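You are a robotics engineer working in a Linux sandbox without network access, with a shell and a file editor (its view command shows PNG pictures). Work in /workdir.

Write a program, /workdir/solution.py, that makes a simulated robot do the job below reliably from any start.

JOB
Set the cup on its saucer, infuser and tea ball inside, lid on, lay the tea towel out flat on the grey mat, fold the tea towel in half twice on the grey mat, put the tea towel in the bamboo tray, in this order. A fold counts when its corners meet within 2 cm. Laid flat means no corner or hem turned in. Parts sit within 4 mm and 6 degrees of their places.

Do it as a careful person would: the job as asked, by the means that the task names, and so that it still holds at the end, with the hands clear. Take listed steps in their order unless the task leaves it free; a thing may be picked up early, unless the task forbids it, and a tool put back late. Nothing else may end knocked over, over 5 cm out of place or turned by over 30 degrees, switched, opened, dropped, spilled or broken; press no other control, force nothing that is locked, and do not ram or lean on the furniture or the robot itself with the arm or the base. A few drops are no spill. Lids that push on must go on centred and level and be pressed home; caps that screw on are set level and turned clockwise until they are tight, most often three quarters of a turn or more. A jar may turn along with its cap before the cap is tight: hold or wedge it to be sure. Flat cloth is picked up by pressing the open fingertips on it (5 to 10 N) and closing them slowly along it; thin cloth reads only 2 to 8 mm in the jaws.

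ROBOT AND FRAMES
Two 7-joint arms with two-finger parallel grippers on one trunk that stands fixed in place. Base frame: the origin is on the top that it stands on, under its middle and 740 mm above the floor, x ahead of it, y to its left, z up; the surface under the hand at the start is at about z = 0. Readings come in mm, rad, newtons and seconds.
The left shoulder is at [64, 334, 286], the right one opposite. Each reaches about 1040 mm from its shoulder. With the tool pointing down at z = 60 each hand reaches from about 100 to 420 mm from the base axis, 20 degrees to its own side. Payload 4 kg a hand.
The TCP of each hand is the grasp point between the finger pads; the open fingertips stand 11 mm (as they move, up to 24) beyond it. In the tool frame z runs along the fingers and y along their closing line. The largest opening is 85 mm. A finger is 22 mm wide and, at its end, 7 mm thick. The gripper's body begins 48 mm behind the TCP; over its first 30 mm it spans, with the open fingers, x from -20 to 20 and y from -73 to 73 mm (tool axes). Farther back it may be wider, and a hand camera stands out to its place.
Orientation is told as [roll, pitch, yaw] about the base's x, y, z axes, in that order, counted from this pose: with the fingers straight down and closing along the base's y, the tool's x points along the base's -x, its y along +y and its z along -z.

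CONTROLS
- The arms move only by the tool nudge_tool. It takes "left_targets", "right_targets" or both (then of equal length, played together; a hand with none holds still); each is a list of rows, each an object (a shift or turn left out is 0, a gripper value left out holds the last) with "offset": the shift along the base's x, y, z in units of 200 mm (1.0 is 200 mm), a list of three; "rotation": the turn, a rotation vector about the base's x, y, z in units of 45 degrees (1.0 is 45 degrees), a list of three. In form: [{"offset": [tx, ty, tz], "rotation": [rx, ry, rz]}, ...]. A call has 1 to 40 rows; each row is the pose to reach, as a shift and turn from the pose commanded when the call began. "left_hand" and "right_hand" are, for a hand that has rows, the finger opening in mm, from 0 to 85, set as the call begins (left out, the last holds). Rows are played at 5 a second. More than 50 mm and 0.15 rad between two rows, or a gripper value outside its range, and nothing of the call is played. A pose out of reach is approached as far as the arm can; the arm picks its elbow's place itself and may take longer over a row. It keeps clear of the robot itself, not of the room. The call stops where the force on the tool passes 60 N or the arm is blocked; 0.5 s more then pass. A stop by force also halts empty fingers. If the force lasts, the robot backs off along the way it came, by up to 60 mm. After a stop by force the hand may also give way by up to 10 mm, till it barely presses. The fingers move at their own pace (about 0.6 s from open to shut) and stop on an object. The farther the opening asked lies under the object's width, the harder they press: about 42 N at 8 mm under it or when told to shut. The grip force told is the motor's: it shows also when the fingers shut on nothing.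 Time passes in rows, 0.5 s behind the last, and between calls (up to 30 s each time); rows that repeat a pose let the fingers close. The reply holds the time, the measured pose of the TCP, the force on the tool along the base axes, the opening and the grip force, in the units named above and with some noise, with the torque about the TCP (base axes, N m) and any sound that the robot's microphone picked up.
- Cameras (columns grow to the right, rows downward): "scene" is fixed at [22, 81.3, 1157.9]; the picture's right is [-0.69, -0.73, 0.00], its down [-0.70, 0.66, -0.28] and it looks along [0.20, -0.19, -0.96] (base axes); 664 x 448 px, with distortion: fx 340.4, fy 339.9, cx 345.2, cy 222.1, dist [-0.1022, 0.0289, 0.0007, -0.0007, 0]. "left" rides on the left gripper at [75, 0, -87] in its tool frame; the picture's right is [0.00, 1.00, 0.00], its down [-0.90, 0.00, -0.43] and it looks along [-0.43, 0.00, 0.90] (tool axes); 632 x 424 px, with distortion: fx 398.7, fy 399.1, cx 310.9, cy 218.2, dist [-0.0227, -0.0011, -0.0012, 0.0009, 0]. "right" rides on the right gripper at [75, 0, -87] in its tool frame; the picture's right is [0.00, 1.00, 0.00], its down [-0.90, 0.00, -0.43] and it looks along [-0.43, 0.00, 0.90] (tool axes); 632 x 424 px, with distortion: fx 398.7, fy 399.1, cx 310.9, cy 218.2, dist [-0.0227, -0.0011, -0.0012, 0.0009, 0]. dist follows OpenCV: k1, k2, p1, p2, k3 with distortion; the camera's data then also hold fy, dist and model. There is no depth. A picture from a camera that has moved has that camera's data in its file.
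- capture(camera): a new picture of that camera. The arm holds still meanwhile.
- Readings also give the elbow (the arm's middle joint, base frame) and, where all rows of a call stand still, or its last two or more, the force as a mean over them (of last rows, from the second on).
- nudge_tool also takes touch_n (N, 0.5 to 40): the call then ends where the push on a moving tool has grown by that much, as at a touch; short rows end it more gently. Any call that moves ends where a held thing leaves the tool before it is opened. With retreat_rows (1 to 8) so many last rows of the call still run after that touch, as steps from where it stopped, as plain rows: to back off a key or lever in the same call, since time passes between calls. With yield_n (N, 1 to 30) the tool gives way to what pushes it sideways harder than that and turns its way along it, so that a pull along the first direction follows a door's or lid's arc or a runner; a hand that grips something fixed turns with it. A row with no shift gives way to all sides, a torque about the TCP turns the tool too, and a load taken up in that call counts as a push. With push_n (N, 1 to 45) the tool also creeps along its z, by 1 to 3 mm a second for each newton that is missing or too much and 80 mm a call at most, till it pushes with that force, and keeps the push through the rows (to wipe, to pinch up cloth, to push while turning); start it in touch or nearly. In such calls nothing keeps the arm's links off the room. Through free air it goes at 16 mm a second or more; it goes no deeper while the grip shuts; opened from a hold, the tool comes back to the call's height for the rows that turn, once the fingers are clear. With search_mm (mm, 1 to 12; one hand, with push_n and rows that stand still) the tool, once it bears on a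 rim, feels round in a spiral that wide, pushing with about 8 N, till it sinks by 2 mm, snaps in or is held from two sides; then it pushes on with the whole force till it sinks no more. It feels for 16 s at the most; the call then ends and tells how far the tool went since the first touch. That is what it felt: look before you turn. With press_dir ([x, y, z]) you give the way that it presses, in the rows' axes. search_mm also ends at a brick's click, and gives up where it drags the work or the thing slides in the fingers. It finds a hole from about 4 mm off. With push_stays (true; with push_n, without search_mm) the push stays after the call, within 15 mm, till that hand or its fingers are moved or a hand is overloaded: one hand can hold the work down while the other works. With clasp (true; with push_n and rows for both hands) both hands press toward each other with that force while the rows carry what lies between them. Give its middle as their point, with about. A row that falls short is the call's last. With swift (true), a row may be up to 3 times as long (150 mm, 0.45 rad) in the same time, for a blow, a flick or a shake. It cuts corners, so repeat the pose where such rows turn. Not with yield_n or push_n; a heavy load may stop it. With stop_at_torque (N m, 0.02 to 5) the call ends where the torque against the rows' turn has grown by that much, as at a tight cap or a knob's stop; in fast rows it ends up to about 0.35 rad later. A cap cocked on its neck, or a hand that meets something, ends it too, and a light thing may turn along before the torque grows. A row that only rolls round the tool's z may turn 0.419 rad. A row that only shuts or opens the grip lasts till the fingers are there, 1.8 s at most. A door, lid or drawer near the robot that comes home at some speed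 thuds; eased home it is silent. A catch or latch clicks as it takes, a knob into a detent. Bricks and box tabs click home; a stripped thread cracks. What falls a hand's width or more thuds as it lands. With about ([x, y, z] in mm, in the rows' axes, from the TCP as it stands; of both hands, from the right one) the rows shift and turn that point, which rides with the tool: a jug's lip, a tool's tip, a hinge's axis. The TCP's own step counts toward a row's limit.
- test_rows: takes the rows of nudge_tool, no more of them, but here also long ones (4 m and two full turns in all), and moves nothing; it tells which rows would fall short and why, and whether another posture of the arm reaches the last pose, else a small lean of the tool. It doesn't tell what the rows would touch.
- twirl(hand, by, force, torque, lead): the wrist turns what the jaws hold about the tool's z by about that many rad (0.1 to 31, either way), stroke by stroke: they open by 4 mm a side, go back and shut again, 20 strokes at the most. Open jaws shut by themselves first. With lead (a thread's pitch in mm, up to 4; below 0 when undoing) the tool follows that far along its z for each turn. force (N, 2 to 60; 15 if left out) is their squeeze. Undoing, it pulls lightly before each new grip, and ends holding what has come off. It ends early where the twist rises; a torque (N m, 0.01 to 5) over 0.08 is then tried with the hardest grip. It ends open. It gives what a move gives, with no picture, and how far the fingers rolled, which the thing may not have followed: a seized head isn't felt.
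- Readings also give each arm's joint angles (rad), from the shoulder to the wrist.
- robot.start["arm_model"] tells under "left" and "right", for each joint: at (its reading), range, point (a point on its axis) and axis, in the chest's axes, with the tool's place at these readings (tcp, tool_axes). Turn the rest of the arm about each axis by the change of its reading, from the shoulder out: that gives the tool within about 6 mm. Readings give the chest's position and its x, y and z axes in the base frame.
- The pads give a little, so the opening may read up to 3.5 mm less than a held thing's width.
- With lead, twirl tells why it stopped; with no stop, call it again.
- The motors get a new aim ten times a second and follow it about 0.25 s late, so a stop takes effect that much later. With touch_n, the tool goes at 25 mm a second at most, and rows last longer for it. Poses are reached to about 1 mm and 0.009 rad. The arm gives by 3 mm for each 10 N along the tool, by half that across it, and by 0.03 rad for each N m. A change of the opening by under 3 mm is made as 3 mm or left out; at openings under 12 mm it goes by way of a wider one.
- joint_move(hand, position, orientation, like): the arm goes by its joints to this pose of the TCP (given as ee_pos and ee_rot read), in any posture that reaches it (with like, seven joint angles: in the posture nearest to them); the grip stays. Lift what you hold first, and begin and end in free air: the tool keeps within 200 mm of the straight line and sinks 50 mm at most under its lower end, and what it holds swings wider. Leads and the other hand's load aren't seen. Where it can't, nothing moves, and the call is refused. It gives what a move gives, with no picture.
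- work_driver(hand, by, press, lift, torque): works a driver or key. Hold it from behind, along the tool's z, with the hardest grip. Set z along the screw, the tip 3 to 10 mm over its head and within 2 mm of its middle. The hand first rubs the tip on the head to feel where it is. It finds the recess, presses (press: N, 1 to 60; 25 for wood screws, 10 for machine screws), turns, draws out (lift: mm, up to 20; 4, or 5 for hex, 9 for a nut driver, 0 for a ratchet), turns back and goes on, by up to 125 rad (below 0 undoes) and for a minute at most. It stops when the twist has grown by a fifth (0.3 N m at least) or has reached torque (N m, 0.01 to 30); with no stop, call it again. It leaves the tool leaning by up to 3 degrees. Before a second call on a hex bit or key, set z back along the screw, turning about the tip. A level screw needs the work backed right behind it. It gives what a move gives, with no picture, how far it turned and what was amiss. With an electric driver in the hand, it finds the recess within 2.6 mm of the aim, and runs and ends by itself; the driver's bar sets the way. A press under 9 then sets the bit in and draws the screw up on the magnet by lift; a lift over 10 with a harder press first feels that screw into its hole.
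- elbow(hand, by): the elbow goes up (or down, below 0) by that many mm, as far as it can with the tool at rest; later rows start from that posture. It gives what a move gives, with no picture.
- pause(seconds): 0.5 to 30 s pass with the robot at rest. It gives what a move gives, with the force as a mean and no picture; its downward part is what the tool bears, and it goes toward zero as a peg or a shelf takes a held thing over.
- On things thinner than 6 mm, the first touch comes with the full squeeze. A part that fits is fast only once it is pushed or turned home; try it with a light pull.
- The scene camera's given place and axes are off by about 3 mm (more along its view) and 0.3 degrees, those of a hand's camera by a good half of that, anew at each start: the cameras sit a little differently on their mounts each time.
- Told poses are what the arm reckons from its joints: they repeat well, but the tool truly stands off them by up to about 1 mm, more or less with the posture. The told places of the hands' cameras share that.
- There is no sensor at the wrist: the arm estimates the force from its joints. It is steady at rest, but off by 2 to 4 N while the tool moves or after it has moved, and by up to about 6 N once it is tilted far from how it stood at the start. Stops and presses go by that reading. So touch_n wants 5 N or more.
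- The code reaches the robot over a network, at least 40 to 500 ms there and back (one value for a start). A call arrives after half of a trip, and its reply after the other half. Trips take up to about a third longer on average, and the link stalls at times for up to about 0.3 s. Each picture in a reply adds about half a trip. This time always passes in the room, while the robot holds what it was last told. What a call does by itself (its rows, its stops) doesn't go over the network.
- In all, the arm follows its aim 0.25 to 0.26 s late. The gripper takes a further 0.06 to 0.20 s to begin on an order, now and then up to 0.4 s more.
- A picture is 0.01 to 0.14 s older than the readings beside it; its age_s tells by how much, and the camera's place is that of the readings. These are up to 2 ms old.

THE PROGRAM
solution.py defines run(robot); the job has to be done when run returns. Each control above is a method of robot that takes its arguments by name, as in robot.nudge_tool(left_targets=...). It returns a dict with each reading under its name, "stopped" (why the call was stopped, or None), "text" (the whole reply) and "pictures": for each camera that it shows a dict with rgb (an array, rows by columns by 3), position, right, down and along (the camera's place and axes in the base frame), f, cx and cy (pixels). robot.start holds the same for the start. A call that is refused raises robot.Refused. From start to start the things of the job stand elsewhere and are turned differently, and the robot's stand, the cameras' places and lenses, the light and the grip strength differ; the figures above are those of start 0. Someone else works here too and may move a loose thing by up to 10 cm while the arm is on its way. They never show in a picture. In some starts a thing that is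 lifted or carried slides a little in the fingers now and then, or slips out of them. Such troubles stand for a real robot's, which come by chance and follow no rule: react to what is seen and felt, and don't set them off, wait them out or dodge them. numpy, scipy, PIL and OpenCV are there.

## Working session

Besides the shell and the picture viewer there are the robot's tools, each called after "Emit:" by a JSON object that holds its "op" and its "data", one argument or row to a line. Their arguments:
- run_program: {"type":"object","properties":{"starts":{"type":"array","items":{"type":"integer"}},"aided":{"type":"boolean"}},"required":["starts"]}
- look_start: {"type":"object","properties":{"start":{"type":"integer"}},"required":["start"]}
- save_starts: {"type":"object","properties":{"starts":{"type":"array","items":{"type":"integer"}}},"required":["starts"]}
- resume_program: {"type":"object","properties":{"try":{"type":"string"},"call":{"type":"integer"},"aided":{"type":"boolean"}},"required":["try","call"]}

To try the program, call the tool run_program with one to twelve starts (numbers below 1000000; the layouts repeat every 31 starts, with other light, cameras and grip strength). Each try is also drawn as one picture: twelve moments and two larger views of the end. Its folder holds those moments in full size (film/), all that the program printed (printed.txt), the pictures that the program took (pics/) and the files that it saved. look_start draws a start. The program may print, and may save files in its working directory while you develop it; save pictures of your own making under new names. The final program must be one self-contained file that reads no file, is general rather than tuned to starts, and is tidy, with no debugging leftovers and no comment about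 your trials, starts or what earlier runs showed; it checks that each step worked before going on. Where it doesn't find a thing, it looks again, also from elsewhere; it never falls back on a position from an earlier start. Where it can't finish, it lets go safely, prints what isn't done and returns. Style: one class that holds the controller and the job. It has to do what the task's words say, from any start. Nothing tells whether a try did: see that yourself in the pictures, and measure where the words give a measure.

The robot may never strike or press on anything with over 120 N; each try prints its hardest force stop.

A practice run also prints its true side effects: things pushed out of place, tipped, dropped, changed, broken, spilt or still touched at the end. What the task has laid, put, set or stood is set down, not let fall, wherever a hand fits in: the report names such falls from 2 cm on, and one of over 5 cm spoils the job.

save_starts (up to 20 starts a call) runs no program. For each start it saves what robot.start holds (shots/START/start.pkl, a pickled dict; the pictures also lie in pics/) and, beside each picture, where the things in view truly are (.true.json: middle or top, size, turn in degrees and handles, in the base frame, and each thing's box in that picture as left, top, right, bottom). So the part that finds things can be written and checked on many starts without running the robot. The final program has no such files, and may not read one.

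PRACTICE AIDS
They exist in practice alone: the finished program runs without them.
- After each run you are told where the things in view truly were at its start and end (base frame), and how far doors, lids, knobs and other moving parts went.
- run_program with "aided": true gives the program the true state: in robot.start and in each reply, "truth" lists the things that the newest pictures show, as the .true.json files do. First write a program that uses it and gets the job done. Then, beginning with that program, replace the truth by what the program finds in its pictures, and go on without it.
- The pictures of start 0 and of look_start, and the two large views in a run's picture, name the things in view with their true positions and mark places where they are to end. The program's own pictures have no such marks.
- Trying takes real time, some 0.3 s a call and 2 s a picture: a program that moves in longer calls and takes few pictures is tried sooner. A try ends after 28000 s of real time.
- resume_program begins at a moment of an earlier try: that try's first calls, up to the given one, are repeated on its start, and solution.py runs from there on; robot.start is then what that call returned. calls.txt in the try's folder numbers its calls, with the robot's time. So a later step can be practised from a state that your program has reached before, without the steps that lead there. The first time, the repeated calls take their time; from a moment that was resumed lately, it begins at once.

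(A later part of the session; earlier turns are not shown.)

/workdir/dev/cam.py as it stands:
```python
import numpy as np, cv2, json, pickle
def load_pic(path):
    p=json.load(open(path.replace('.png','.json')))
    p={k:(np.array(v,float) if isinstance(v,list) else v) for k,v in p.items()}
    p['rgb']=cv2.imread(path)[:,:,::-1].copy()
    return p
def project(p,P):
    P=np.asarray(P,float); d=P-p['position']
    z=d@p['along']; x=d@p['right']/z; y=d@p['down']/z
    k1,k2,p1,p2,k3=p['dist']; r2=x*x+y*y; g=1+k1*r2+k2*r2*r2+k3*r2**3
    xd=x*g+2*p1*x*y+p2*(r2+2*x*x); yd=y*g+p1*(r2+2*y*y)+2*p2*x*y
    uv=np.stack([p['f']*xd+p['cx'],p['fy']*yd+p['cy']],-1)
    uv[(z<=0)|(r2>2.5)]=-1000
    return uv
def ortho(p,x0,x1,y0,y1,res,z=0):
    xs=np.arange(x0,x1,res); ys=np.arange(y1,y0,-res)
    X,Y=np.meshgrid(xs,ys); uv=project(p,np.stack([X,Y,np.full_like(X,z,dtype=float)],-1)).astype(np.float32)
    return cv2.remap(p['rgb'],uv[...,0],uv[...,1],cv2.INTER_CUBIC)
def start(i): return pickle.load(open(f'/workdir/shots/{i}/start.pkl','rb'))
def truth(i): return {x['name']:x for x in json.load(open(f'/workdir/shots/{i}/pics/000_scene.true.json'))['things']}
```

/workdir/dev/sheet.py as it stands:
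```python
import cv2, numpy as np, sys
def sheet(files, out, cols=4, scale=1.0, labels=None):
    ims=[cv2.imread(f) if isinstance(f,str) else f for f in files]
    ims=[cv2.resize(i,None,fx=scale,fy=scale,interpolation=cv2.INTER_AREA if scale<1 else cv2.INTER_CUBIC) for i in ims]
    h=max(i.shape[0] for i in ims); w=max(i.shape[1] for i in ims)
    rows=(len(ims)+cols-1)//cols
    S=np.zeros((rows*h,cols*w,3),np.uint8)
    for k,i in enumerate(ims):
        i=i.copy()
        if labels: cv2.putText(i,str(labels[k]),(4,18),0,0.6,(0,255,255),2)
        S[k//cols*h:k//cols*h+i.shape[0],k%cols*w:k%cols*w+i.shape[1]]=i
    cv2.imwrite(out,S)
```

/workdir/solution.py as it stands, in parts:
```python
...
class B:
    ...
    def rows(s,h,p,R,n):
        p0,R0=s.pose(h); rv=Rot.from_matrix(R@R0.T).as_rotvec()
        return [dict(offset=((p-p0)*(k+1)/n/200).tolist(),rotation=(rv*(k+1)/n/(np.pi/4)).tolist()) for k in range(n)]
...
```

View /workdir/dev/o.png

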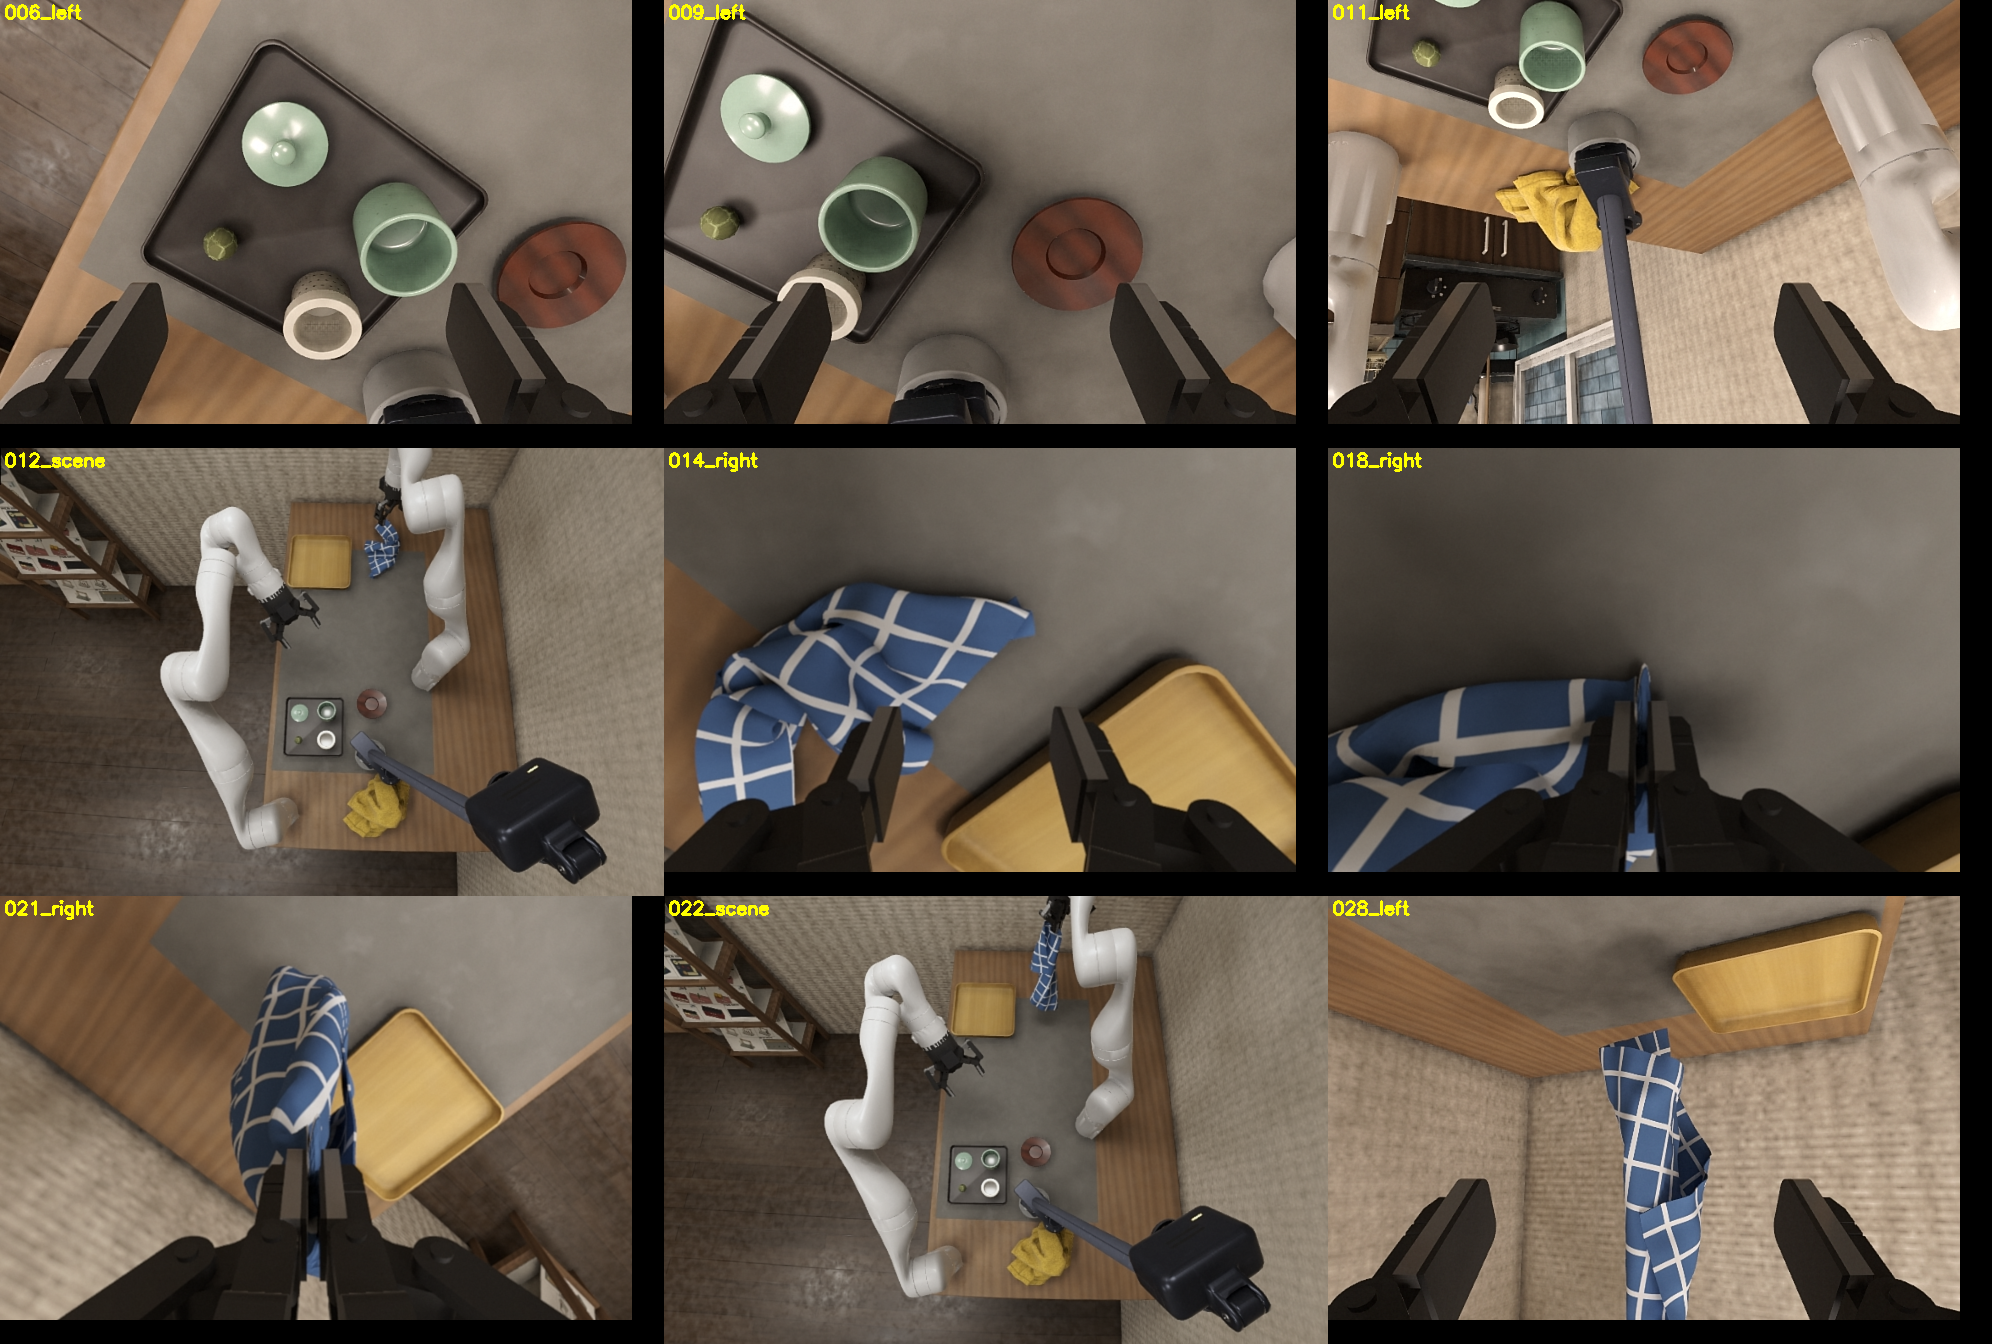

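View /workdir/runs/003_start0/film.png

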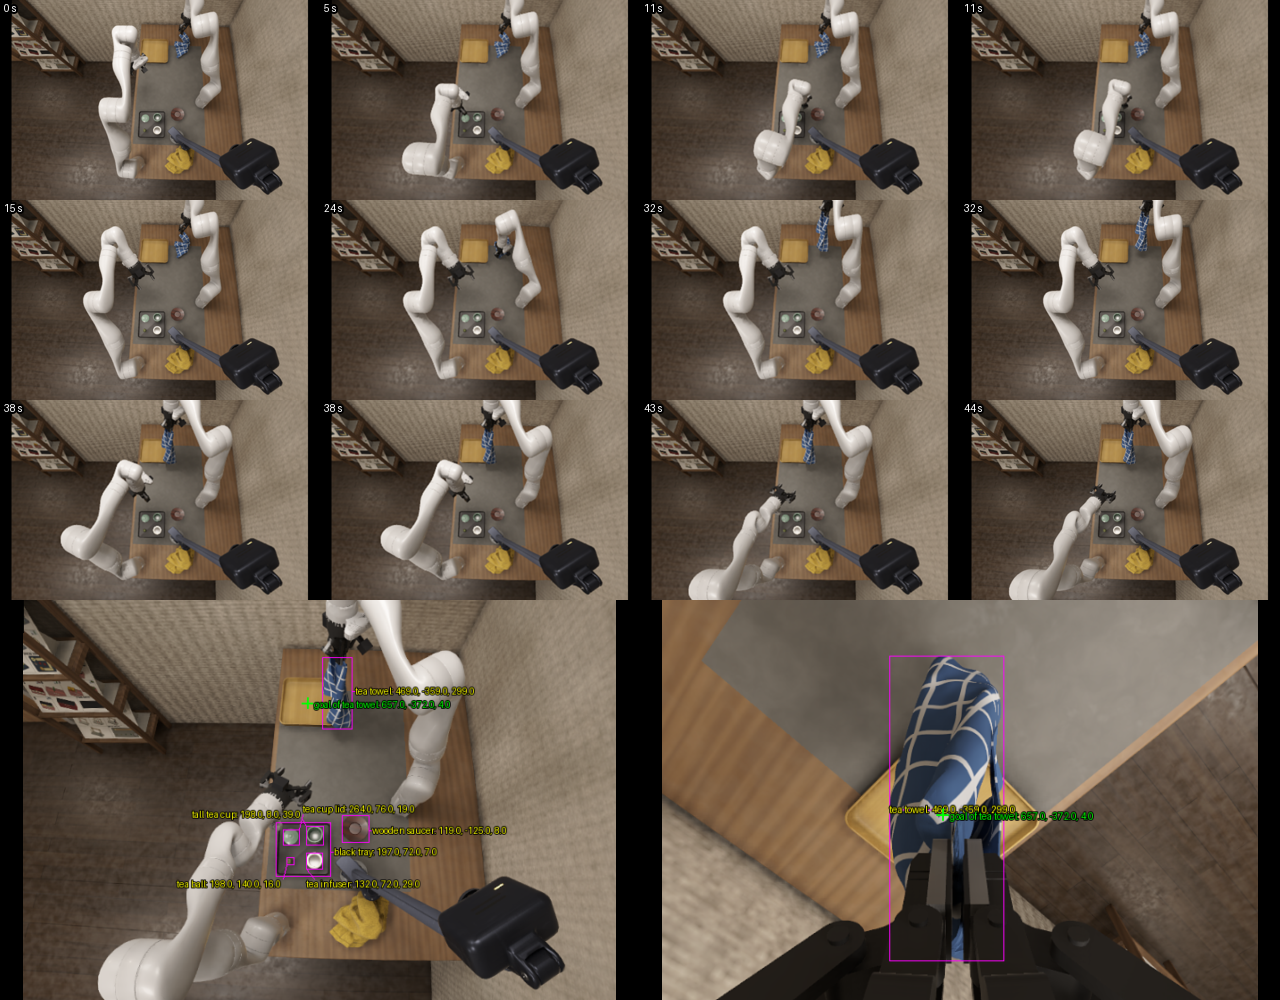

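```bash
cd /workdir/dev; which gcc cc g++ clang; python3 - <<'E'
from cam import *; from sheet import sheet
ims=[]
for i in range(31):
    t=truth(i)['tea towel']; c=t['centre']
    p=start(i)['pictures']['right']
    o=ortho(p,c[0]-160,c[0]+160,c[1]-160,c[1]+160,1.,15).astype(np.float32)
    o=cv2.GaussianBlur(o,(0,0),1.0)
    br=np.log((o[...,2]+8)/(o[...,0]+8))
    blue=br>0.33
    near=cv2.erode(blue.astype(np.uint8),np.ones((5,5)))>0
    cl=cv2.morphologyEx(blue.astype(np.uint8),cv2.MORPH_CLOSE,np.ones((15,15)))>0
    w=cv2.erode((cl&~blue).astype(np.uint8),np.ones((3,3)))>0
    m=ortho(p,380,440,c[1]+200,c[1]+240,1.,0).reshape(-1,3)
    print(i,'blue',np.median(o[near],0).round(),np.percentile(br[near],[2,50]).round(2),'white',np.percentile(o[w],70,0).round(),np.median(br[w]).round(2),'mat',np.median(m,0))
E
```

```text
0 blue [ 63.  83. 118.] [0.52 0.57] white [183. 182. 185.] 0.02 mat [128. 120. 109.]
1 blue [ 71. 105. 151.] [0.62 0.7 ] white [199. 217. 230.] 0.14 mat [137. 143. 140.]
2 blue [55. 67. 92.] [0.41 0.46] white [162. 151. 146.] -0.06 mat [113.  98.  85.]
3 blue [ 85. 115. 155.] [0.51 0.55] white [219. 224. 227.] 0.03 mat [160. 155. 141.]
4 blue [ 57.  74. 100.] [0.45 0.49] white [161. 160. 159.] -0.01 mat [111. 102.  88.]
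5 blue [ 63.  84. 122.] [0.55 0.59] white [185. 183. 189.] 0.02 mat [126. 118. 109.]
6 blue [ 69.  93. 125.] [0.5  0.54] white [178. 178. 180.] 0.04 mat [126. 120. 108.]
7 blue [52. 69. 97.] [0.5  0.56] white [160. 158. 157.] 0.0 mat [109. 102.  91.]
8 blue [ 74.  98. 139.] [0.49 0.59] white [203. 203. 210.] 0.04 mat [131. 122. 116.]
9 blue [55. 72. 94.] [0.39 0.48] white [160. 157. 149.] -0.04 mat [117. 107.  89.]
10 blue [ 62.  82. 111.] [0.45 0.52] white [171. 170. 169.] -0.02 mat [130. 122. 106.]
11 blue [ 65.  86. 124.] [0.52 0.59] white [186. 186. 193.] 0.05 mat [130. 124. 116.]
12 blue [ 64.  84. 116.] [0.5  0.54] white [187. 186. 185.] -0.0 mat [127. 119. 106.]
13 blue [ 87. 107. 138.] [0.4  0.43] white [211. 203. 199.] -0.04 mat [155. 139. 120.]
14 blue [ 87. 113. 148.] [0.46 0.49] white [210. 207. 207.] 0.01 mat [137. 128. 116.]
15 blue [55. 70. 94.] [0.41 0.48] white [161. 156. 155.] -0.06 mat [125. 111.  94.]
16 blue [ 72.  92. 124.] [0.43 0.5 ] white [201. 194. 188.] -0.05 mat [0. 0. 0.]
17 blue [ 81. 104. 138.] [0.47 0.5 ] white [205. 205. 207.] 0.03 mat [143. 132. 118.]
18 blue [ 65.  88. 126.] [0.52 0.6 ] white [191. 191. 198.] 0.04 mat [123. 116. 108.]
19 blue [ 63.  85. 124.] [0.52 0.6 ] white [191. 193. 199.] 0.03 mat [125. 119. 112.]
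20 blue [ 79.  99. 130.] [0.4  0.45] white [193. 189. 186.] -0.01 mat [143. 129. 113.]
21 blue [ 61.  80. 109.] [0.49 0.53] white [168. 166. 165.] -0.0 mat [114. 105.  91.]
22 blue [56. 70. 96.] [0.45 0.49] white [167. 158. 157.] -0.04 mat [123. 109.  97.]
23 blue [ 82. 106. 156.] [0.54 0.6 ] white [217. 212. 228.] 0.06 mat [138.  127.  125.5]
24 blue [ 64.  82. 111.] [0.43 0.49] white [178. 172. 171.] -0.03 mat [0. 0. 0.]
25 blue [ 66.  87. 118.] [0.48 0.52] white [180. 177. 179.] -0.01 mat [119. 109.  99.]
26 blue [ 68.  91. 124.] [0.51 0.55] white [191. 191. 191.] 0.01 mat [127. 120. 107.]
27 blue [ 56.  76. 107.] [0.51 0.58] white [174. 177. 178.] 0.02 mat [120. 114. 103.]
28 blue [ 69.  93. 130.] [0.53 0.58] white [192. 197. 204.] 0.07 mat [128. 123. 113.]
29 blue [ 66.  88. 123.] [0.53 0.56] white [181. 179. 184.] 0.02 mat [127. 120. 111.]
30 blue [ 66.  91. 133.] [0.59 0.64] white [197. 201. 210.] 0.07 mat [125. 120. 114.]which: no gcc in (/usr/local/sbin:/usr/local/bin:/usr/sbin:/usr/bin:/sbin:/bin)
which: no cc in (/usr/local/sbin:/usr/local/bin:/usr/sbin:/usr/bin:/sbin:/bin)
which: no g++ in (/usr/local/sbin:/usr/local/bin:/usr/sbin:/usr/bin:/sbin:/bin)
which: no clang in (/usr/local/sbin:/usr/local/bin:/usr/sbin:/usr/bin:/sbin:/bin)
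```

```bash
cd /workdir/dev; cat > lib1.py <<'E'
import numpy as np, cv2, time, json, os, sys
from scipy.spatial.transform import Rotation as Rot
DOWN=np.diag([-1.,1.,-1.])
S={'left':np.array([60,330,286.]),'right':np.array([60,-330,286.])}
Q=np.sqrt(.5)
def W(u,v,z=0): return np.array([Q*(u+v),Q*(v-u),z])
def UV(p): return np.array([Q*(p[0]-p[1]),Q*(p[0]+p[1]),p[2]])
def azi(d): return np.degrees(np.arctan2(d[1],d[0]))
def unit(a): a=np.radians(a); return np.array([np.cos(a),np.sin(a),0])
def mat(yaw,lean):
    return (Rot.from_rotvec(np.radians([lean[1],-lean[0],0]))*Rot.from_euler('z',yaw,degrees=True)).as_matrix()@DOWN
def split(R):
    z=R[:,2]; t=np.degrees(np.arccos(np.clip(-z[2],-1,1))); h=np.hypot(z[0],z[1])
    lean=z[:2]/h*t if h>1e-6 else np.zeros(2)
    Y=mat(0,lean); M=(Y@DOWN).T@R@DOWN
    return np.degrees(np.arctan2(M[1,0],M[0,0])),lean
def reach_ok(h,p,lean):
    z=mat(0,lean)[:,2]; w=p-310*z-S[h]; d=np.linalg.norm(w)
    if not 268<d<705: return False
    r=np.hypot(w[0],w[1]); e=np.arctan2(w[2],r)-np.arccos((314**2+d*d-421**2)/(2*314*d))
    f=np.array([w[0]/r*np.cos(e),w[1]/r*np.cos(e),np.sin(e)])
    return f@z>np.cos(np.radians(108))
def auto_lean(h,p,base=(0,0)):
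    out=(p-S[h])[:2]; out=out/np.linalg.norm(out)
    for t in range(0,100):
        for sg in (1,-1):
            l=np.array(base)+out*t*sg
            if reach_ok(h,p,l): return l
    return np.array(base,float)
def project(p,P):
    P=np.asarray(P,float); d=P-p['position']
    z=d@p['along']; x=d@p['right']/z; y=d@p['down']/z
    k1,k2,p1,p2,k3=p['dist']; r2=x*x+y*y; g=1+k1*r2+k2*r2*r2+k3*r2**3
    xd=x*g+2*p1*x*y+p2*(r2+2*x*x); yd=y*g+p1*(r2+2*y*y)+2*p2*x*y
    uv=np.stack([p['f']*xd+p['cx'],p['fy']*yd+p['cy']],-1)
    uv[(z<=0)|(r2>2.5)]=-1000
    return uv
X0,Y0,N=50,150,1000
def top(p,z=3):
    X,Y=np.meshgrid(X0+np.arange(N),Y0-np.arange(N)); uv=project(p,np.stack([X,Y,np.full(X.shape,z)],-1)).astype(np.float32)
    return cv2.remap(p['rgb'],uv[...,0],uv[...,1],cv2.INTER_LINEAR)
def seg(o):
    o=cv2.GaussianBlur(o.astype(np.float32),(0,0),1.)
    blue=(np.log((o[...,2]+8)/(o[...,0]+8))>0.3).astype(np.uint8)
    m=cv2.morphologyEx(blue,cv2.MORPH_CLOSE,cv2.getStructuringElement(cv2.MORPH_ELLIPSE,(19,19)))
    cs,_=cv2.findContours(m,cv2.RETR_EXTERNAL,cv2.CHAIN_APPROX_NONE); c=max(cs,key=cv2.contourArea)[:,0]
    return np.c_[X0+c[:,0],Y0-c[:,1],np.zeros(len(c))]
class B:
    def __init__(s,robot):
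        s.r=robot; s.last=robot.start; s.t0=time.time(); s.tr=robot.start.get('truth')
        if 'left_ee_pos' not in s.last: s.call('pause',seconds=0.5)
    def pose(s,h):
        p=np.array(s.last[h+'_ee_pos'],float); R=Rot.from_euler('xyz',s.last[h+'_ee_rot']).as_matrix()@DOWN
        yaw,lean=split(R); a=azi(p-S[h])
        return p,a+(yaw-a)%360,lean
    def call(s,name,**k):
        t=time.time(); r=getattr(s.r,name)(**k)
        if 'left_ee_pos' in r: s.last=r
        print(f"[{name} {time.time()-t:.1f}s] t={r.get('time_s')} stop={r.get('stopped')}", [l for l in r['text'].split('\n') if not l.startswith(('left','right','chest','time'))] if name!='capture' else '')
        return r
    def show(s,h):
        l=s.last; p,y,le=s.pose(h); print('  ',h,'uv',UV(p).round(1),'yaw',round(y),'lean',le.round(),'F',l[h+'_wrist_force'],'w',l[h+'_gripper_width'],'q',np.round(l[h+'_joint angles'],2).tolist())
    def go(s,step=48,hold=0,grip={},kw={},turn=0.14,**tg):
        """each hand: list of waypoints (p,yaw,lean); None keeps; lean 'a' auto; yaw ('psi',v) relative"""
        tg={h:(v if isinstance(v,list) else [v]) for h,v in tg.items()}
        cur={h:s.pose(h) for h in tg}; st={h:(cur[h][0],mat(*cur[h][1:])) for h in tg}; rows={h:[] for h in tg}
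        for i in range(max(len(v) for v in tg.values())):
            nx={}; n=1
            for h in tg:
                p,y,l=tg[h][min(i,len(tg[h])-1)]; p0,y0,l0=cur[h]
                p=p0 if p is None else np.array(p,float); a=azi(p-S[h])
                y=y0 if y is None else a+y[1] if isinstance(y,tuple) else a+(y-a)%360
                l=l0 if l is None else auto_lean(h,p) if isinstance(l,str) else np.array(l,float)
                nx[h]=(p,y,l)
                n=max(n,int(np.ceil(np.linalg.norm(p-p0)/step)),int(np.ceil(np.radians(np.hypot(y-y0,np.linalg.norm(l-l0)))/turn)))
            for h in tg:
                for k in range(1,n+1):
                    p,y,l=[a+(b-a)*k/n for a,b in zip(cur[h],nx[h])]
                    rows[h].append((p,mat(y,l)))
            cur=nx
        for h in tg: rows[h]+=[rows[h][-1]]*hold
        n=len(rows[h])
        for a in range(0,n,40):
            k=dict(kw)
            for h in tg:
                p0,R0=st[h]
                k[h+'_targets']=[dict(offset=((p-p0)/200).tolist(),rotation=(Rot.from_matrix(R@R0.T).as_rotvec()/(np.pi/4)).tolist()) for p,R in rows[h][a:a+40]]
                st[h]=rows[h][a:a+40][-1]
                if h in grip: k[h+'_hand']=grip[h]
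            r=s.call('nudge_tool',**k)
            if r['stopped']: break
        for h in tg:
            s.show(h)
            e=np.linalg.norm(s.pose(h)[0]-cur[h][0])
            if e>4 and not kw: print('   MISS',round(e))
        return r
    def cap(s,c):
        r=s.call('capture',camera=c); s.tr=r.get('truth'); s.towel(); return r['pictures'][c]
    def towel(s):
        x=[x for x in s.tr or [] if x['name']=='tea towel']
        if x:
            s.cs=np.array(x[0]['own_corners']); print('   towel uv',[UV(c).round().astype(int).tolist() for c in s.cs],x[0]['lies_open'],x[0]['top_z'])
    def look(s,h,c,psi=180,d=400,**other):
        """camera straight above c"""
        a=azi(c-S[h]); lean=unit(a+psi+180)[:2]*25
        for t in range(60):
            l=lean+unit(a)[:2]*t
            R=mat(a+psi,l); along=R@np.array([-.43,0,.903]); p=c-along*d-R@np.array([75,0,-87.])
            if reach_ok(h,p,l): break
        s.go(**{h:(p,a+psi,l)},grip={h:85},**other); return s.cap(h)
    def pinch(s,h,c,close,w=40,push=6):
        """close: azimuth of closing line"""
        a=azi(c-S[h]); y0=s.pose(h)[1]
        ys=[y for y in (close+90+180*k for k in range(-3,4)) if 35<y-a<325]; y=min(ys,key=lambda y:abs(y-y0))
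        c=np.array([c[0],c[1],0.]); l=auto_lean(h,c+[0,0,25]); z=mat(y,l)[:,2]
        s.go(**{h:[(c-z*24+[0,0,60],y,l),(c-z*24+[0,0,8],y,l)]},grip={h:w})
        s.go(**{h:(c-z*24-[0,0,8],y,l)},step=5,kw=dict(touch_n=6))
        s.go(**{h:(None,None,None)},hold=1,grip={h:0},kw=dict(push_n=push))
E
cat > e2.py <<'E'
def run(robot):
    b=B(robot)
    c=seg(top(robot.start['pictures']['right'],10)); m=c.mean(0)
    b.go(left=(W(250,250,300),('psi',180),'a'),right=(m+[-50,50,300],('psi',180),'a'))
    c=seg(top(b.look('right',m,d=350),8)); m=c.mean(0)
    tip=c[np.argmax(c@unit(100))]; d=c[np.linalg.norm(c-tip,axis=1)<50].mean(0)-tip; d/=np.linalg.norm(d)
    b.pinch('right',tip+d*12,azi(d),45)
    b.cap('right')
    p=b.pose('right')[0]
    b.go(right=[(p+[0,0,250],None,None),(W(450,50,480),('psi',180),'a')],left=(W(120,170,330),('psi',180),unit(-65)[:2]*100))
    b.cap('left')
    p=b.pose('right')[0]
    b.go(right=[(p+[0,0,-120],None,None),(p,None,None)]*3+[(p,None,None)]*2,step=145,kw=dict(swift=True))
    b.cap('left')
    b.go(left=(W(150,300,330),('psi',180),'a'))
    b.go(right=[(W(300,100,440),None,'a'),(W(300,100,400),None,'a'),(W(680,-90,40),None,'a')])
    b.look('left',W(420,40),d=420)
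E
cat lib1.py e2.py > ../solution.py
```

```text
(no output)
```

Emit:
{"op": "run_program", "data": {
  "starts": [0,2,3,9],
  "aided": true
}}

```text
start 0: the program ran to its end; ended at 32 s after 15 calls; force stops 0; side effects: blue towel is still touched; picture: runs/004_start0/film.png
truly, at the start (base frame, mm): wooden saucer middle [119.0, -125.0, 8.0], turned -147.0 degrees; tall tea cup middle [198.0, 8.0, 39.0], turned 46.0 degrees; tea infuser middle [132.0, 72.0, 29.0], turned 46.0 degrees; tea ball middle [198.0, 140.0, 16.0], turned 46.0 degrees; tea cup lid middle [264.0, 76.0, 19.0], turned 46.0 degrees; tea towel middle [538.0, -618.0, 17.0], its own corners [[635.0, -722.0, 1.0], [507.0, -663.0, 5.0], [463.0, -480.0, 1.0], [614.0, -582.0, 1.0]], 25% lying open; grey mat top [301.0, -223.0, 0.0], turned 135.0 degrees; towel basket top [657.0, -372.0, 4.0], turned 135.0 degrees; bamboo tray middle [657.0, -372.0, 14.0], turned 135.0 degrees
truly, at the end (base frame, mm): wooden saucer middle [119.0, -125.0, 8.0], turned -147.0 degrees; tall tea cup middle [198.0, 8.0, 39.0], turned 46.0 degrees; tea infuser middle [132.0, 72.0, 29.0], turned 46.0 degrees; tea cup lid middle [264.0, 76.0, 19.0], turned 46.0 degrees; tea towel middle [362.0, -380.0, 8.0], its own corners [[371.0, -287.0, 1.0], [260.0, -295.0, 4.0], [439.0, -525.0, 18.0], [450.0, -340.0, 1.0]], 42% lying open; grey mat top [301.0, -223.0, 0.0], turned 135.0 degrees; towel basket top [657.0, -372.0, 4.0], turned 135.0 degrees; bamboo tray middle [657.0, -372.0, 14.0], turned 135.0 degrees
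uv [781.7 -49.3 239.8] yaw 151 lean [ 22. -12.] F [-3.1, 0.3, 0.2] w 85.3 q [-0.47, 0.31, 0.06, 1.82, -0.04, 0.58, 0.05]
[capture 1.4s] t=None stop=None 
   towel uv [[960, -62, 1], [827, -110, 5], [667, -12, 1], [846, 23, 1]] 0.25 50.0
[nudge_tool 4.5s] t=10.1 stop=None []
   right uv [674.   -4.7  31.6] yaw 199 lean [ 0. -0.] F [-0.7, 0.5, 0.9] w 45.2 q [-0.43, 0.71, -0.12, 1.88, 0.15, 0.56, 0.55]
[nudge_tool 5.6s] t=11.6 stop=stopped in row 4 (right hand): the force on the tool changed by as much as was asked; the commanded pose now lies on the row's line, as far along as the tool got ["stopped in row 4 (right hand): the force on the tool changed by as much as was asked; the commanded pose now lies on the row's line, as far along as the tool got"]
   right uv [674.1  -4.9  24.9] yaw 199 lean [ 0. -0.] F [-0.4, 0.6, 1.3] w 45.2 q [-0.43, 0.72, -0.12, 1.88, 0.16, 0.54, 0.54]
[nudge_tool 8.2s] t=13.2 stop=None []
   right uv [676.   -4.9  27.8] yaw 199 lean [ 0. -0.] F [-1.3, 0.3, 6.7] w 3.1 q [-0.43, 0.72, -0.12, 1.87, 0.15, 0.56, 0.55]
[capture 2.5s] t=None stop=None 
   towel uv [[960, -59, 2], [826, -109, 4], [673, 7, 1], [852, 23, 2]] 0.26 50.0
[nudge_tool 15.0s] t=16.2 stop=None []
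   right uv [674.5  -4.7 178.7] yaw 199 lean [ 0. -0.] F [-0.8, -0.4, -0.1] w 2.4 q [-0.47, 0.45, -0.17, 1.72, 0.09, 0.97, 0.6]
   MISS 380
   left uv [179.5 206.6 317.2] yaw 123 lean [ 23. -50.] F [0.2, -1.1, 2.9] w 85.3 q [1.56, -0.39, 0.62, 2.53, -0.39, -0.01, 0.51]
   MISS 71
[capture 2.4s] t=None stop=None 
   towel uv [[930, -33, 44], [823, -106, 1], [675, 23, 149], [769, 81, 2]] 0.25 168.0
[nudge_tool 18.6s] t=19.9 stop=None []
   right uv [674.1  -5.  178.2] yaw 199 lean [0. 0.] F [-0.8, -0.5, -0.4] w 2.4 q [-0.5, 0.46, -0.21, 1.73, 0.11, 0.97, 0.58]
[capture 2.9s] t=None stop=None 
   towel uv [[909, -70, 9], [822, -107, 1], [675, 24, 148], [764, 84, 2]] 0.26 168.0
[nudge_tool 10.1s] t=22.8 stop=None []
   left uv [149.7 300.  330.8] yaw 139 lean [ 0. -0.] F [0.3, 0.2, 1.6] w 85.3 q [1.0, 0.07, 0.32, 1.71, -0.02, 1.36, 0.04]
[nudge_tool 27.2s] t=28.3 stop=None []
   right uv [680.6 -90.7  40.2] yaw 199 lean [0. 0.] F [-2.2, 0.4, 0.5] w 2.4 q [-0.64, 0.66, -0.13, 1.95, 0.15, 0.54, 0.74]
[nudge_tool 12.8s] t=31.5 stop=None []
   left uv [393.6  50.7 309.7] yaw 114 lean [ 10. -23.] F [-1.9, 0.2, -0.4] w 85.3 q [1.25, 0.47, 0.17, 1.34, -0.12, 0.91, 0.09]
[capture 2.3s] t=None stop=None 
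   towel uv [[465, 59, 1], [392, -25, 4], [682, -61, 18], [559, 78, 1]] 0.42 31.0

start 2: the program ran to its end; ended at 35 s after 15 calls; force stops 0; side effects: blue towel is still touched; picture: runs/004_start2/film.png
truly, at the start (base frame, mm): wooden saucer middle [89.0, -151.0, 8.0], turned -84.0 degrees; tall tea cup middle [197.0, 22.0, 39.0], turned 53.0 degrees; tea infuser middle [124.0, 77.0, 29.0], turned 53.0 degrees; tea ball middle [182.0, 153.0, 16.0], turned 53.0 degrees; tea cup lid middle [255.0, 97.0, 19.0], turned 53.0 degrees; tea towel middle [506.0, -640.0, 26.0], its own corners [[569.0, -730.0, 1.0], [549.0, -663.0, 1.0], [432.0, -497.0, 1.0], [510.0, -682.0, 46.0]], 17% lying open; grey mat top [300.0, -223.0, 0.0], turned 135.0 degrees; towel basket top [617.0, -324.0, 4.0], turned 136.0 degrees; bamboo tray middle [617.0, -324.0, 14.0], turned 136.0 degrees
truly, at the end (base frame, mm): wooden saucer middle [89.0, -151.0, 8.0], turned -84.0 degrees; tall tea cup middle [197.0, 22.0, 39.0], turned 53.0 degrees; tea infuser middle [124.0, 77.0, 29.0], turned 53.0 degrees; tea ball middle [182.0, 153.0, 16.0], turned 53.0 degrees; tea cup lid middle [255.0, 97.0, 19.0], turned 53.0 degrees; tea towel middle [333.0, -364.0, 7.0], its own corners [[229.0, -197.0, 1.0], [337.0, -230.0, 1.0], [410.0, -530.0, 20.0], [451.0, -321.0, 5.0]], 47% lying open; grey mat top [300.0, -223.0, 0.0], turned 135.0 degrees; towel basket top [617.0, -324.0, 4.0], turned 136.0 degrees; bamboo tray middle [617.0, -324.0, 14.0], turned 136.0 degrees
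ht uv [777.4 -93.3 239.6] yaw 146 lean [ 21. -14.] F [-0.8, -1.6, 1.2] w 85.2 q [-0.24, 0.29, 0.45, 1.88, -0.27, 0.58, 0.25]
[capture 2.2s] t=None stop=None 
   towel uv [[919, -114, 1], [857, -81, 1], [657, -46, 1], [843, -122, 46]] 0.17 72.0
[nudge_tool 4.1s] t=9.9 stop=None []
   right uv [672.4 -45.3  31.8] yaw 192 lean [ 0. -0.] F [2.0, -0.3, 3.7] w 45.2 q [-0.34, 0.68, 0.14, 1.94, -0.18, 0.53, 0.81]
[nudge_tool 6.6s] t=11.6 stop=stopped in row 4 (right hand): the force on the tool changed by as much as was asked; the commanded pose now lies on the row's line, as far along as the tool got ["stopped in row 4 (right hand): the force on the tool changed by as much as was asked; the commanded pose now lies on the row's line, as far along as the tool got"]
   right uv [672.7 -44.3  24.8] yaw 192 lean [ 0. -0.] F [-2.3, -1.0, 3.3] w 45.2 q [-0.34, 0.7, 0.14, 1.94, -0.18, 0.51, 0.8]
[nudge_tool 13.6s] t=14.1 stop=None []
   right uv [673.5 -45.3  28.3] yaw 192 lean [0. 0.] F [-2.8, -1.2, 8.8] w 6.8 q [-0.34, 0.69, 0.14, 1.94, -0.17, 0.52, 0.81]
[capture 3.3s] t=None stop=None 
   towel uv [[955, -84, 13], [862, -80, 1], [659, -47, 1], [826, -105, 36]] 0.2 53.0
[nudge_tool 16.4s] t=17.4 stop=None []
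   right uv [671.7 -44.8 180. ] yaw 192 lean [0. 0.] F [0.1, -1.7, 1.0] w 2.4 q [-0.3, 0.4, 0.18, 1.79, -0.09, 0.95, 0.74]
   MISS 385
   left uv [178.4 206.7 317. ] yaw 123 lean [ 23. -49.] F [0.6, 1.6, 2.9] w 85.2 q [1.55, -0.38, 0.6, 2.53, -0.7, -0.01, 0.82]
   MISS 70
[capture 4.2s] t=None stop=None 
   towel uv [[893, -95, 9], [853, -81, 3], [657, -45, 160], [769, -92, 18]] 0.2 165.0
[nudge_tool 19.0s] t=21.4 stop=None []
   right uv [672.  -44.4 179.8] yaw 192 lean [0. 0.] F [-1.1, 0.1, 0.3] w 2.4 q [-0.19, 0.41, 0.34, 1.79, -0.17, 0.96, 0.81]
[capture 2.5s] t=None stop=None 
   towel uv [[892, -93, 9], [853, -81, 3], [657, -42, 159], [769, -93, 16]] 0.2 165.0
[nudge_tool 11.5s] t=24.8 stop=None []
   left uv [150.5 300.1 330.8] yaw 139 lean [ 0. -0.] F [-1.5, -1.0, 0.6] w 85.2 q [0.85, 0.08, 0.16, 1.7, -0.02, 1.36, 0.02]
[nudge_tool 28.1s] t=31.0 stop=None []
   right uv [680.3 -88.9  40.9] yaw 192 lean [0. 0.] F [-0.1, -1.7, 2.2] w 2.4 q [-0.41, 0.65, 0.19, 1.96, -0.22, 0.55, 0.96]
[nudge_tool 11.7s] t=34.2 stop=None []
   left uv [394.   50.8 309.9] yaw 114 lean [ 10. -23.] F [-0.3, 1.2, 1.7] w 85.2 q [1.14, 0.47, -0.02, 1.33, 0.01, 0.9, 0.0]
[capture 2.2s] t=None stop=None 
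   towel uv [[301, 23, 1], [401, 76, 1], [665, -85, 20], [546, 92, 5]] 0.47 27.0

start 3: the program ran to its end; ended at 36 s after 15 calls; force stops 0; side effects: blue towel is still touched; picture: runs/004_start3/film.png
truly, at the start (base frame, mm): wooden saucer middle [113.0, -109.0, 8.0], turned -88.0 degrees; tall tea cup middle [202.0, 17.0, 39.0], turned 46.0 degrees; tea infuser middle [136.0, 81.0, 29.0], turned 46.0 degrees; tea ball middle [202.0, 150.0, 16.0], turned 46.0 degrees; tea cup lid middle [268.0, 86.0, 19.0], turned 46.0 degrees; tea towel middle [502.0, -641.0, 18.0], its own corners [[600.0, -746.0, 1.0], [485.0, -674.0, 5.0], [484.0, -491.0, 1.0], [378.0, -657.0, 1.0]], 26% lying open; grey mat top [300.0, -223.0, 0.0], turned 135.0 degrees; towel basket top [638.0, -355.0, 4.0], turned 137.0 degrees; bamboo tray middle [638.0, -355.0, 14.0], turned 137.0 degrees
truly, at the end (base frame, mm): wooden saucer middle [113.0, -109.0, 8.0], turned -88.0 degrees; tall tea cup middle [202.0, 17.0, 39.0], turned 46.0 degrees; tea infuser middle [136.0, 81.0, 29.0], turned 46.0 degrees; tea ball middle [202.0, 150.0, 16.0], turned 46.0 degrees; tea cup lid middle [268.0, 86.0, 19.0], turned 46.0 degrees; tea towel middle [502.0, -635.0, 16.0], its own corners [[600.0, -746.0, 1.0], [484.0, -673.0, 5.0], [470.0, -469.0, 1.0], [374.0, -655.0, 1.0]], 28% lying open; grey mat top [300.0, -223.0, 0.0], turned 135.0 degrees; towel basket top [638.0, -355.0, 4.0], turned 137.0 degrees; bamboo tray middle [638.0, -355.0, 14.0], turned 137.0 degrees
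uv [ 770.  -100.5  239.3] yaw 145 lean [ 21. -14.] F [0.0, -0.8, -1.4] w 85.3 q [-0.28, 0.27, 0.41, 1.9, -0.24, 0.57, 0.22]
[capture 1.9s] t=None stop=None 
   towel uv [[952, -103, 1], [820, -134, 5], [689, -5, 1], [732, -197, 1]] 0.26 57.0
[nudge_tool 4.1s] t=9.6 stop=None []
   right uv [683.4 -35.4  31.9] yaw 198 lean [0. 0.] F [-1.0, 1.0, 0.2] w 45.2 q [-0.36, 0.7, 0.09, 1.89, -0.11, 0.56, 0.84]
[nudge_tool 5.5s] t=11.2 stop=stopped in row 4 (right hand): the force on the tool changed by as much as was asked; the commanded pose now lies on the row's line, as far along as the tool got ["stopped in row 4 (right hand): the force on the tool changed by as much as was asked; the commanded pose now lies on the row's line, as far along as the tool got"]
   right uv [683.1 -35.6  24.2] yaw 198 lean [ 0. -0.] F [-0.8, 1.3, 3.7] w 45.2 q [-0.36, 0.71, 0.09, 1.9, -0.11, 0.54, 0.84]
[nudge_tool 27.4s] t=17.1 stop=None []
   right uv [684.  -35.3  26.2] yaw 198 lean [ 0. -0.] F [0.3, 0.9, 6.2] w 0.0 q [-0.36, 0.71, 0.09, 1.89, -0.11, 0.54, 0.83]
[capture 3.6s] t=None stop=None 
   towel uv [[952, -103, 1], [818, -134, 5], [668, 3, 1], [728, -199, 1]] 0.28 57.0
[nudge_tool 8.9s] t=20.1 stop=None []
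   right uv [683.  -35.6 177.9] yaw 198 lean [ 0. -0.] F [1.1, 0.9, -0.2] w 0.0 q [-0.34, 0.44, 0.12, 1.75, -0.06, 0.96, 0.79]
   MISS 391
   left uv [178.4 206.7 316.3] yaw 123 lean [ 23. -49.] F [1.1, -0.2, -0.1] w 85.3 q [1.56, -0.39, 0.61, 2.53, -0.84, -0.01, 0.95]
   MISS 70
[capture 1.5s] t=None stop=None 
   towel uv [[952, -103, 1], [818, -134, 5], [665, 1, 1], [728, -199, 1]] 0.28 57.0
[nudge_tool 4.6s] t=23.7 stop=None []
   right uv [682.6 -35.9 177.7] yaw 198 lean [ 0. -0.] F [-0.8, 0.8, -0.9] w 0.0 q [-0.34, 0.44, 0.12, 1.75, -0.06, 0.96, 0.79]
[capture 1.8s] t=None stop=None 
   towel uv [[952, -103, 1], [818, -134, 5], [665, 1, 1], [728, -199, 1]] 0.28 57.0
[nudge_tool 3.7s] t=26.9 stop=None []
   left uv [149.7 299.9 331.1] yaw 139 lean [ 0. -0.] F [1.1, -0.1, 0.3] w 85.3 q [0.71, 0.08, 0.0, 1.7, -0.0, 1.36, 0.01]
[nudge_tool 8.5s] t=32.5 stop=None []
   right uv [680.2 -90.2  39.4] yaw 198 lean [-0.  0.] F [-1.3, 0.9, 0.8] w 0.0 q [-0.5, 0.65, 0.07, 1.95, -0.08, 0.54, 0.93]
[nudge_tool 13.1s] t=35.6 stop=None []
   left uv [393.9  50.4 308.9] yaw 114 lean [ 10. -22.] F [0.5, -0.4, 0.5] w 85.3 q [1.04, 0.48, -0.19, 1.32, 0.13, 0.92, -0.09]
[capture 2.0s] t=None stop=None 
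   towel uv [[952, -103, 1], [818, -134, 5], [664, 1, 1], [728, -199, 1]] 0.28 56.0

start 9: the program ran to its end; ended at 31 s after 15 calls; force stops 0; side effects: blue towel is still touched; picture: runs/004_start9/film.png
truly, at the start (base frame, mm): wooden saucer middle [82.0, -120.0, 8.0], turned -179.0 degrees; tall tea cup middle [169.0, 15.0, 39.0], turned 46.0 degrees; tea infuser middle [103.0, 79.0, 29.0], turned 46.0 degrees; tea ball middle [169.0, 147.0, 16.0], turned 46.0 degrees; tea cup lid middle [235.0, 83.0, 19.0], turned 46.0 degrees; tea towel middle [512.0, -631.0, 20.0], its own corners [[523.0, -735.0, 1.0], [479.0, -658.0, 1.0], [503.0, -496.0, 1.0], [514.0, -653.0, 36.0]], 21% lying open; grey mat top [301.0, -223.0, 0.0], turned 135.0 degrees; towel basket top [596.0, -318.0, 4.0], turned 131.0 degrees; black tray middle [168.0, 78.0, 7.0], turned 136.0 degrees; bamboo tray middle [596.0, -318.0, 14.0], turned 131.0 degrees
truly, at the end (base frame, mm): wooden saucer middle [82.0, -120.0, 8.0], turned -179.0 degrees; tall tea cup middle [169.0, 15.0, 39.0], turned 46.0 degrees; tea infuser middle [103.0, 79.0, 29.0], turned 46.0 degrees; tea ball middle [169.0, 147.0, 16.0], turned 46.0 degrees; tea cup lid middle [235.0, 83.0, 19.0], turned 46.0 degrees; tea towel middle [358.0, -399.0, 9.0], its own corners [[313.0, -225.0, 1.0], [260.0, -268.0, 15.0], [479.0, -526.0, 7.0], [377.0, -464.0, 1.0]], 40% lying open; grey mat top [301.0, -223.0, 0.0], turned 135.0 degrees; towel basket top [596.0, -318.0, 4.0], turned 131.0 degrees; bamboo tray middle [596.0, -318.0, 14.0], turned 131.0 degrees
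 239.9] yaw 148 lean [ 21. -13.] F [-0.7, -0.6, -1.7] w 85.2 q [-0.17, 0.29, 0.52, 1.88, -0.32, 0.58, 0.3]
[capture 1.8s] t=None stop=None 
   towel uv [[890, -150, 1], [804, -127, 1], [706, 5, 1], [825, -98, 36]] 0.21 71.0
[nudge_tool 3.8s] t=9.4 stop=None []
   right uv [691.2   1.2  32.3] yaw 205 lean [-0.  0.] F [0.8, -2.0, -0.1] w 45.2 q [-0.25, 0.73, 0.16, 1.82, -0.18, 0.61, 0.95]
[nudge_tool 6.0s] t=10.9 stop=stopped in row 4 (right hand): the force on the tool changed by as much as was asked; the commanded pose now lies on the row's line, as far along as the tool got ["stopped in row 4 (right hand): the force on the tool changed by as much as was asked; the commanded pose now lies on the row's line, as far along as the tool got"]
   right uv [691.8   1.6  22.8] yaw 205 lean [0. 0.] F [0.6, -1.4, 1.9] w 45.2 q [-0.26, 0.74, 0.15, 1.82, -0.18, 0.59, 0.95]
[nudge_tool 6.9s] t=12.6 stop=None []
   right uv [692.6   0.8  25.1] yaw 205 lean [ 1. -0.] F [1.9, -1.4, 5.0] w 2.0 q [-0.26, 0.74, 0.15, 1.83, -0.18, 0.58, 0.95]
[capture 2.6s] t=None stop=None 
   towel uv [[894, -148, 6], [805, -128, 1], [686, 17, 1], [820, -91, 33]] 0.21 69.0
[nudge_tool 15.0s] t=15.3 stop=None []
   right uv [690.9   0.9 175.4] yaw 205 lean [ 0. -0.] F [-0.4, -2.0, -1.8] w 2.0 q [-0.22, 0.48, 0.19, 1.68, -0.11, 0.98, 0.88]
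   MISS 391
   left uv [179.  206.1 316.6] yaw 123 lean [ 23. -50.] F [-1.0, -2.6, -1.2] w 85.2 q [1.56, -0.38, 0.61, 2.53, -0.37, -0.02, 0.49]
   MISS 70
[capture 2.0s] t=None stop=None 
   towel uv [[933, -81, 26], [793, -122, 1], [684, 56, 146], [770, -62, 22]] 0.21 185.0
[nudge_tool 20.5s] t=18.6 stop=None []
   right uv [691.5   1.5 175.5] yaw 205 lean [ 0. -0.] F [1.0, -0.1, 1.1] w 2.0 q [-0.17, 0.48, 0.27, 1.69, -0.15, 0.99, 0.92]
[capture 2.8s] t=None stop=None 
   towel uv [[925, -76, 32], [791, -121, 1], [692, 62, 145], [771, -62, 22]] 0.21 185.0
[nudge_tool 9.6s] t=21.3 stop=None []
   left uv [150.  299.8 331. ] yaw 139 lean [-0. -0.] F [-1.0, -0.2, -0.4] w 85.2 q [1.01, 0.08, 0.33, 1.7, -0.03, 1.36, 0.04]
[nudge_tool 31.8s] t=27.5 stop=None []
   right uv [679.7 -90.4  40. ] yaw 205 lean [-0.  0.] F [0.7, 0.8, 0.1] w 2.0 q [-0.39, 0.66, 0.22, 1.95, -0.25, 0.56, 1.22]
[nudge_tool 11.8s] t=30.5 stop=None []
   left uv [393.8  51.1 310.1] yaw 114 lean [ 10. -23.] F [-1.2, -0.6, -0.9] w 85.2 q [1.26, 0.47, 0.19, 1.34, -0.13, 0.91, 0.1]
[capture 1.7s] t=None stop=None 
   towel uv [[380, 62, 1], [373, -6, 15], [711, -33, 7], [595, -62, 1]] 0.4 46.0
```

```bash
cd /workdir/dev; python3 - <<'E'
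import glob
from sheet import sheet
fs=[]
for s in (0,2,3,9):
    f=[x for x in sorted(glob.glob(f'../runs/004_start{s}/pics/*.png')) if '/000_' not in x]
    fs+=[f[0],f[1],f[-1]]
sheet(fs,'o.png',3,0.9)
E
```

```text
(no output)
```

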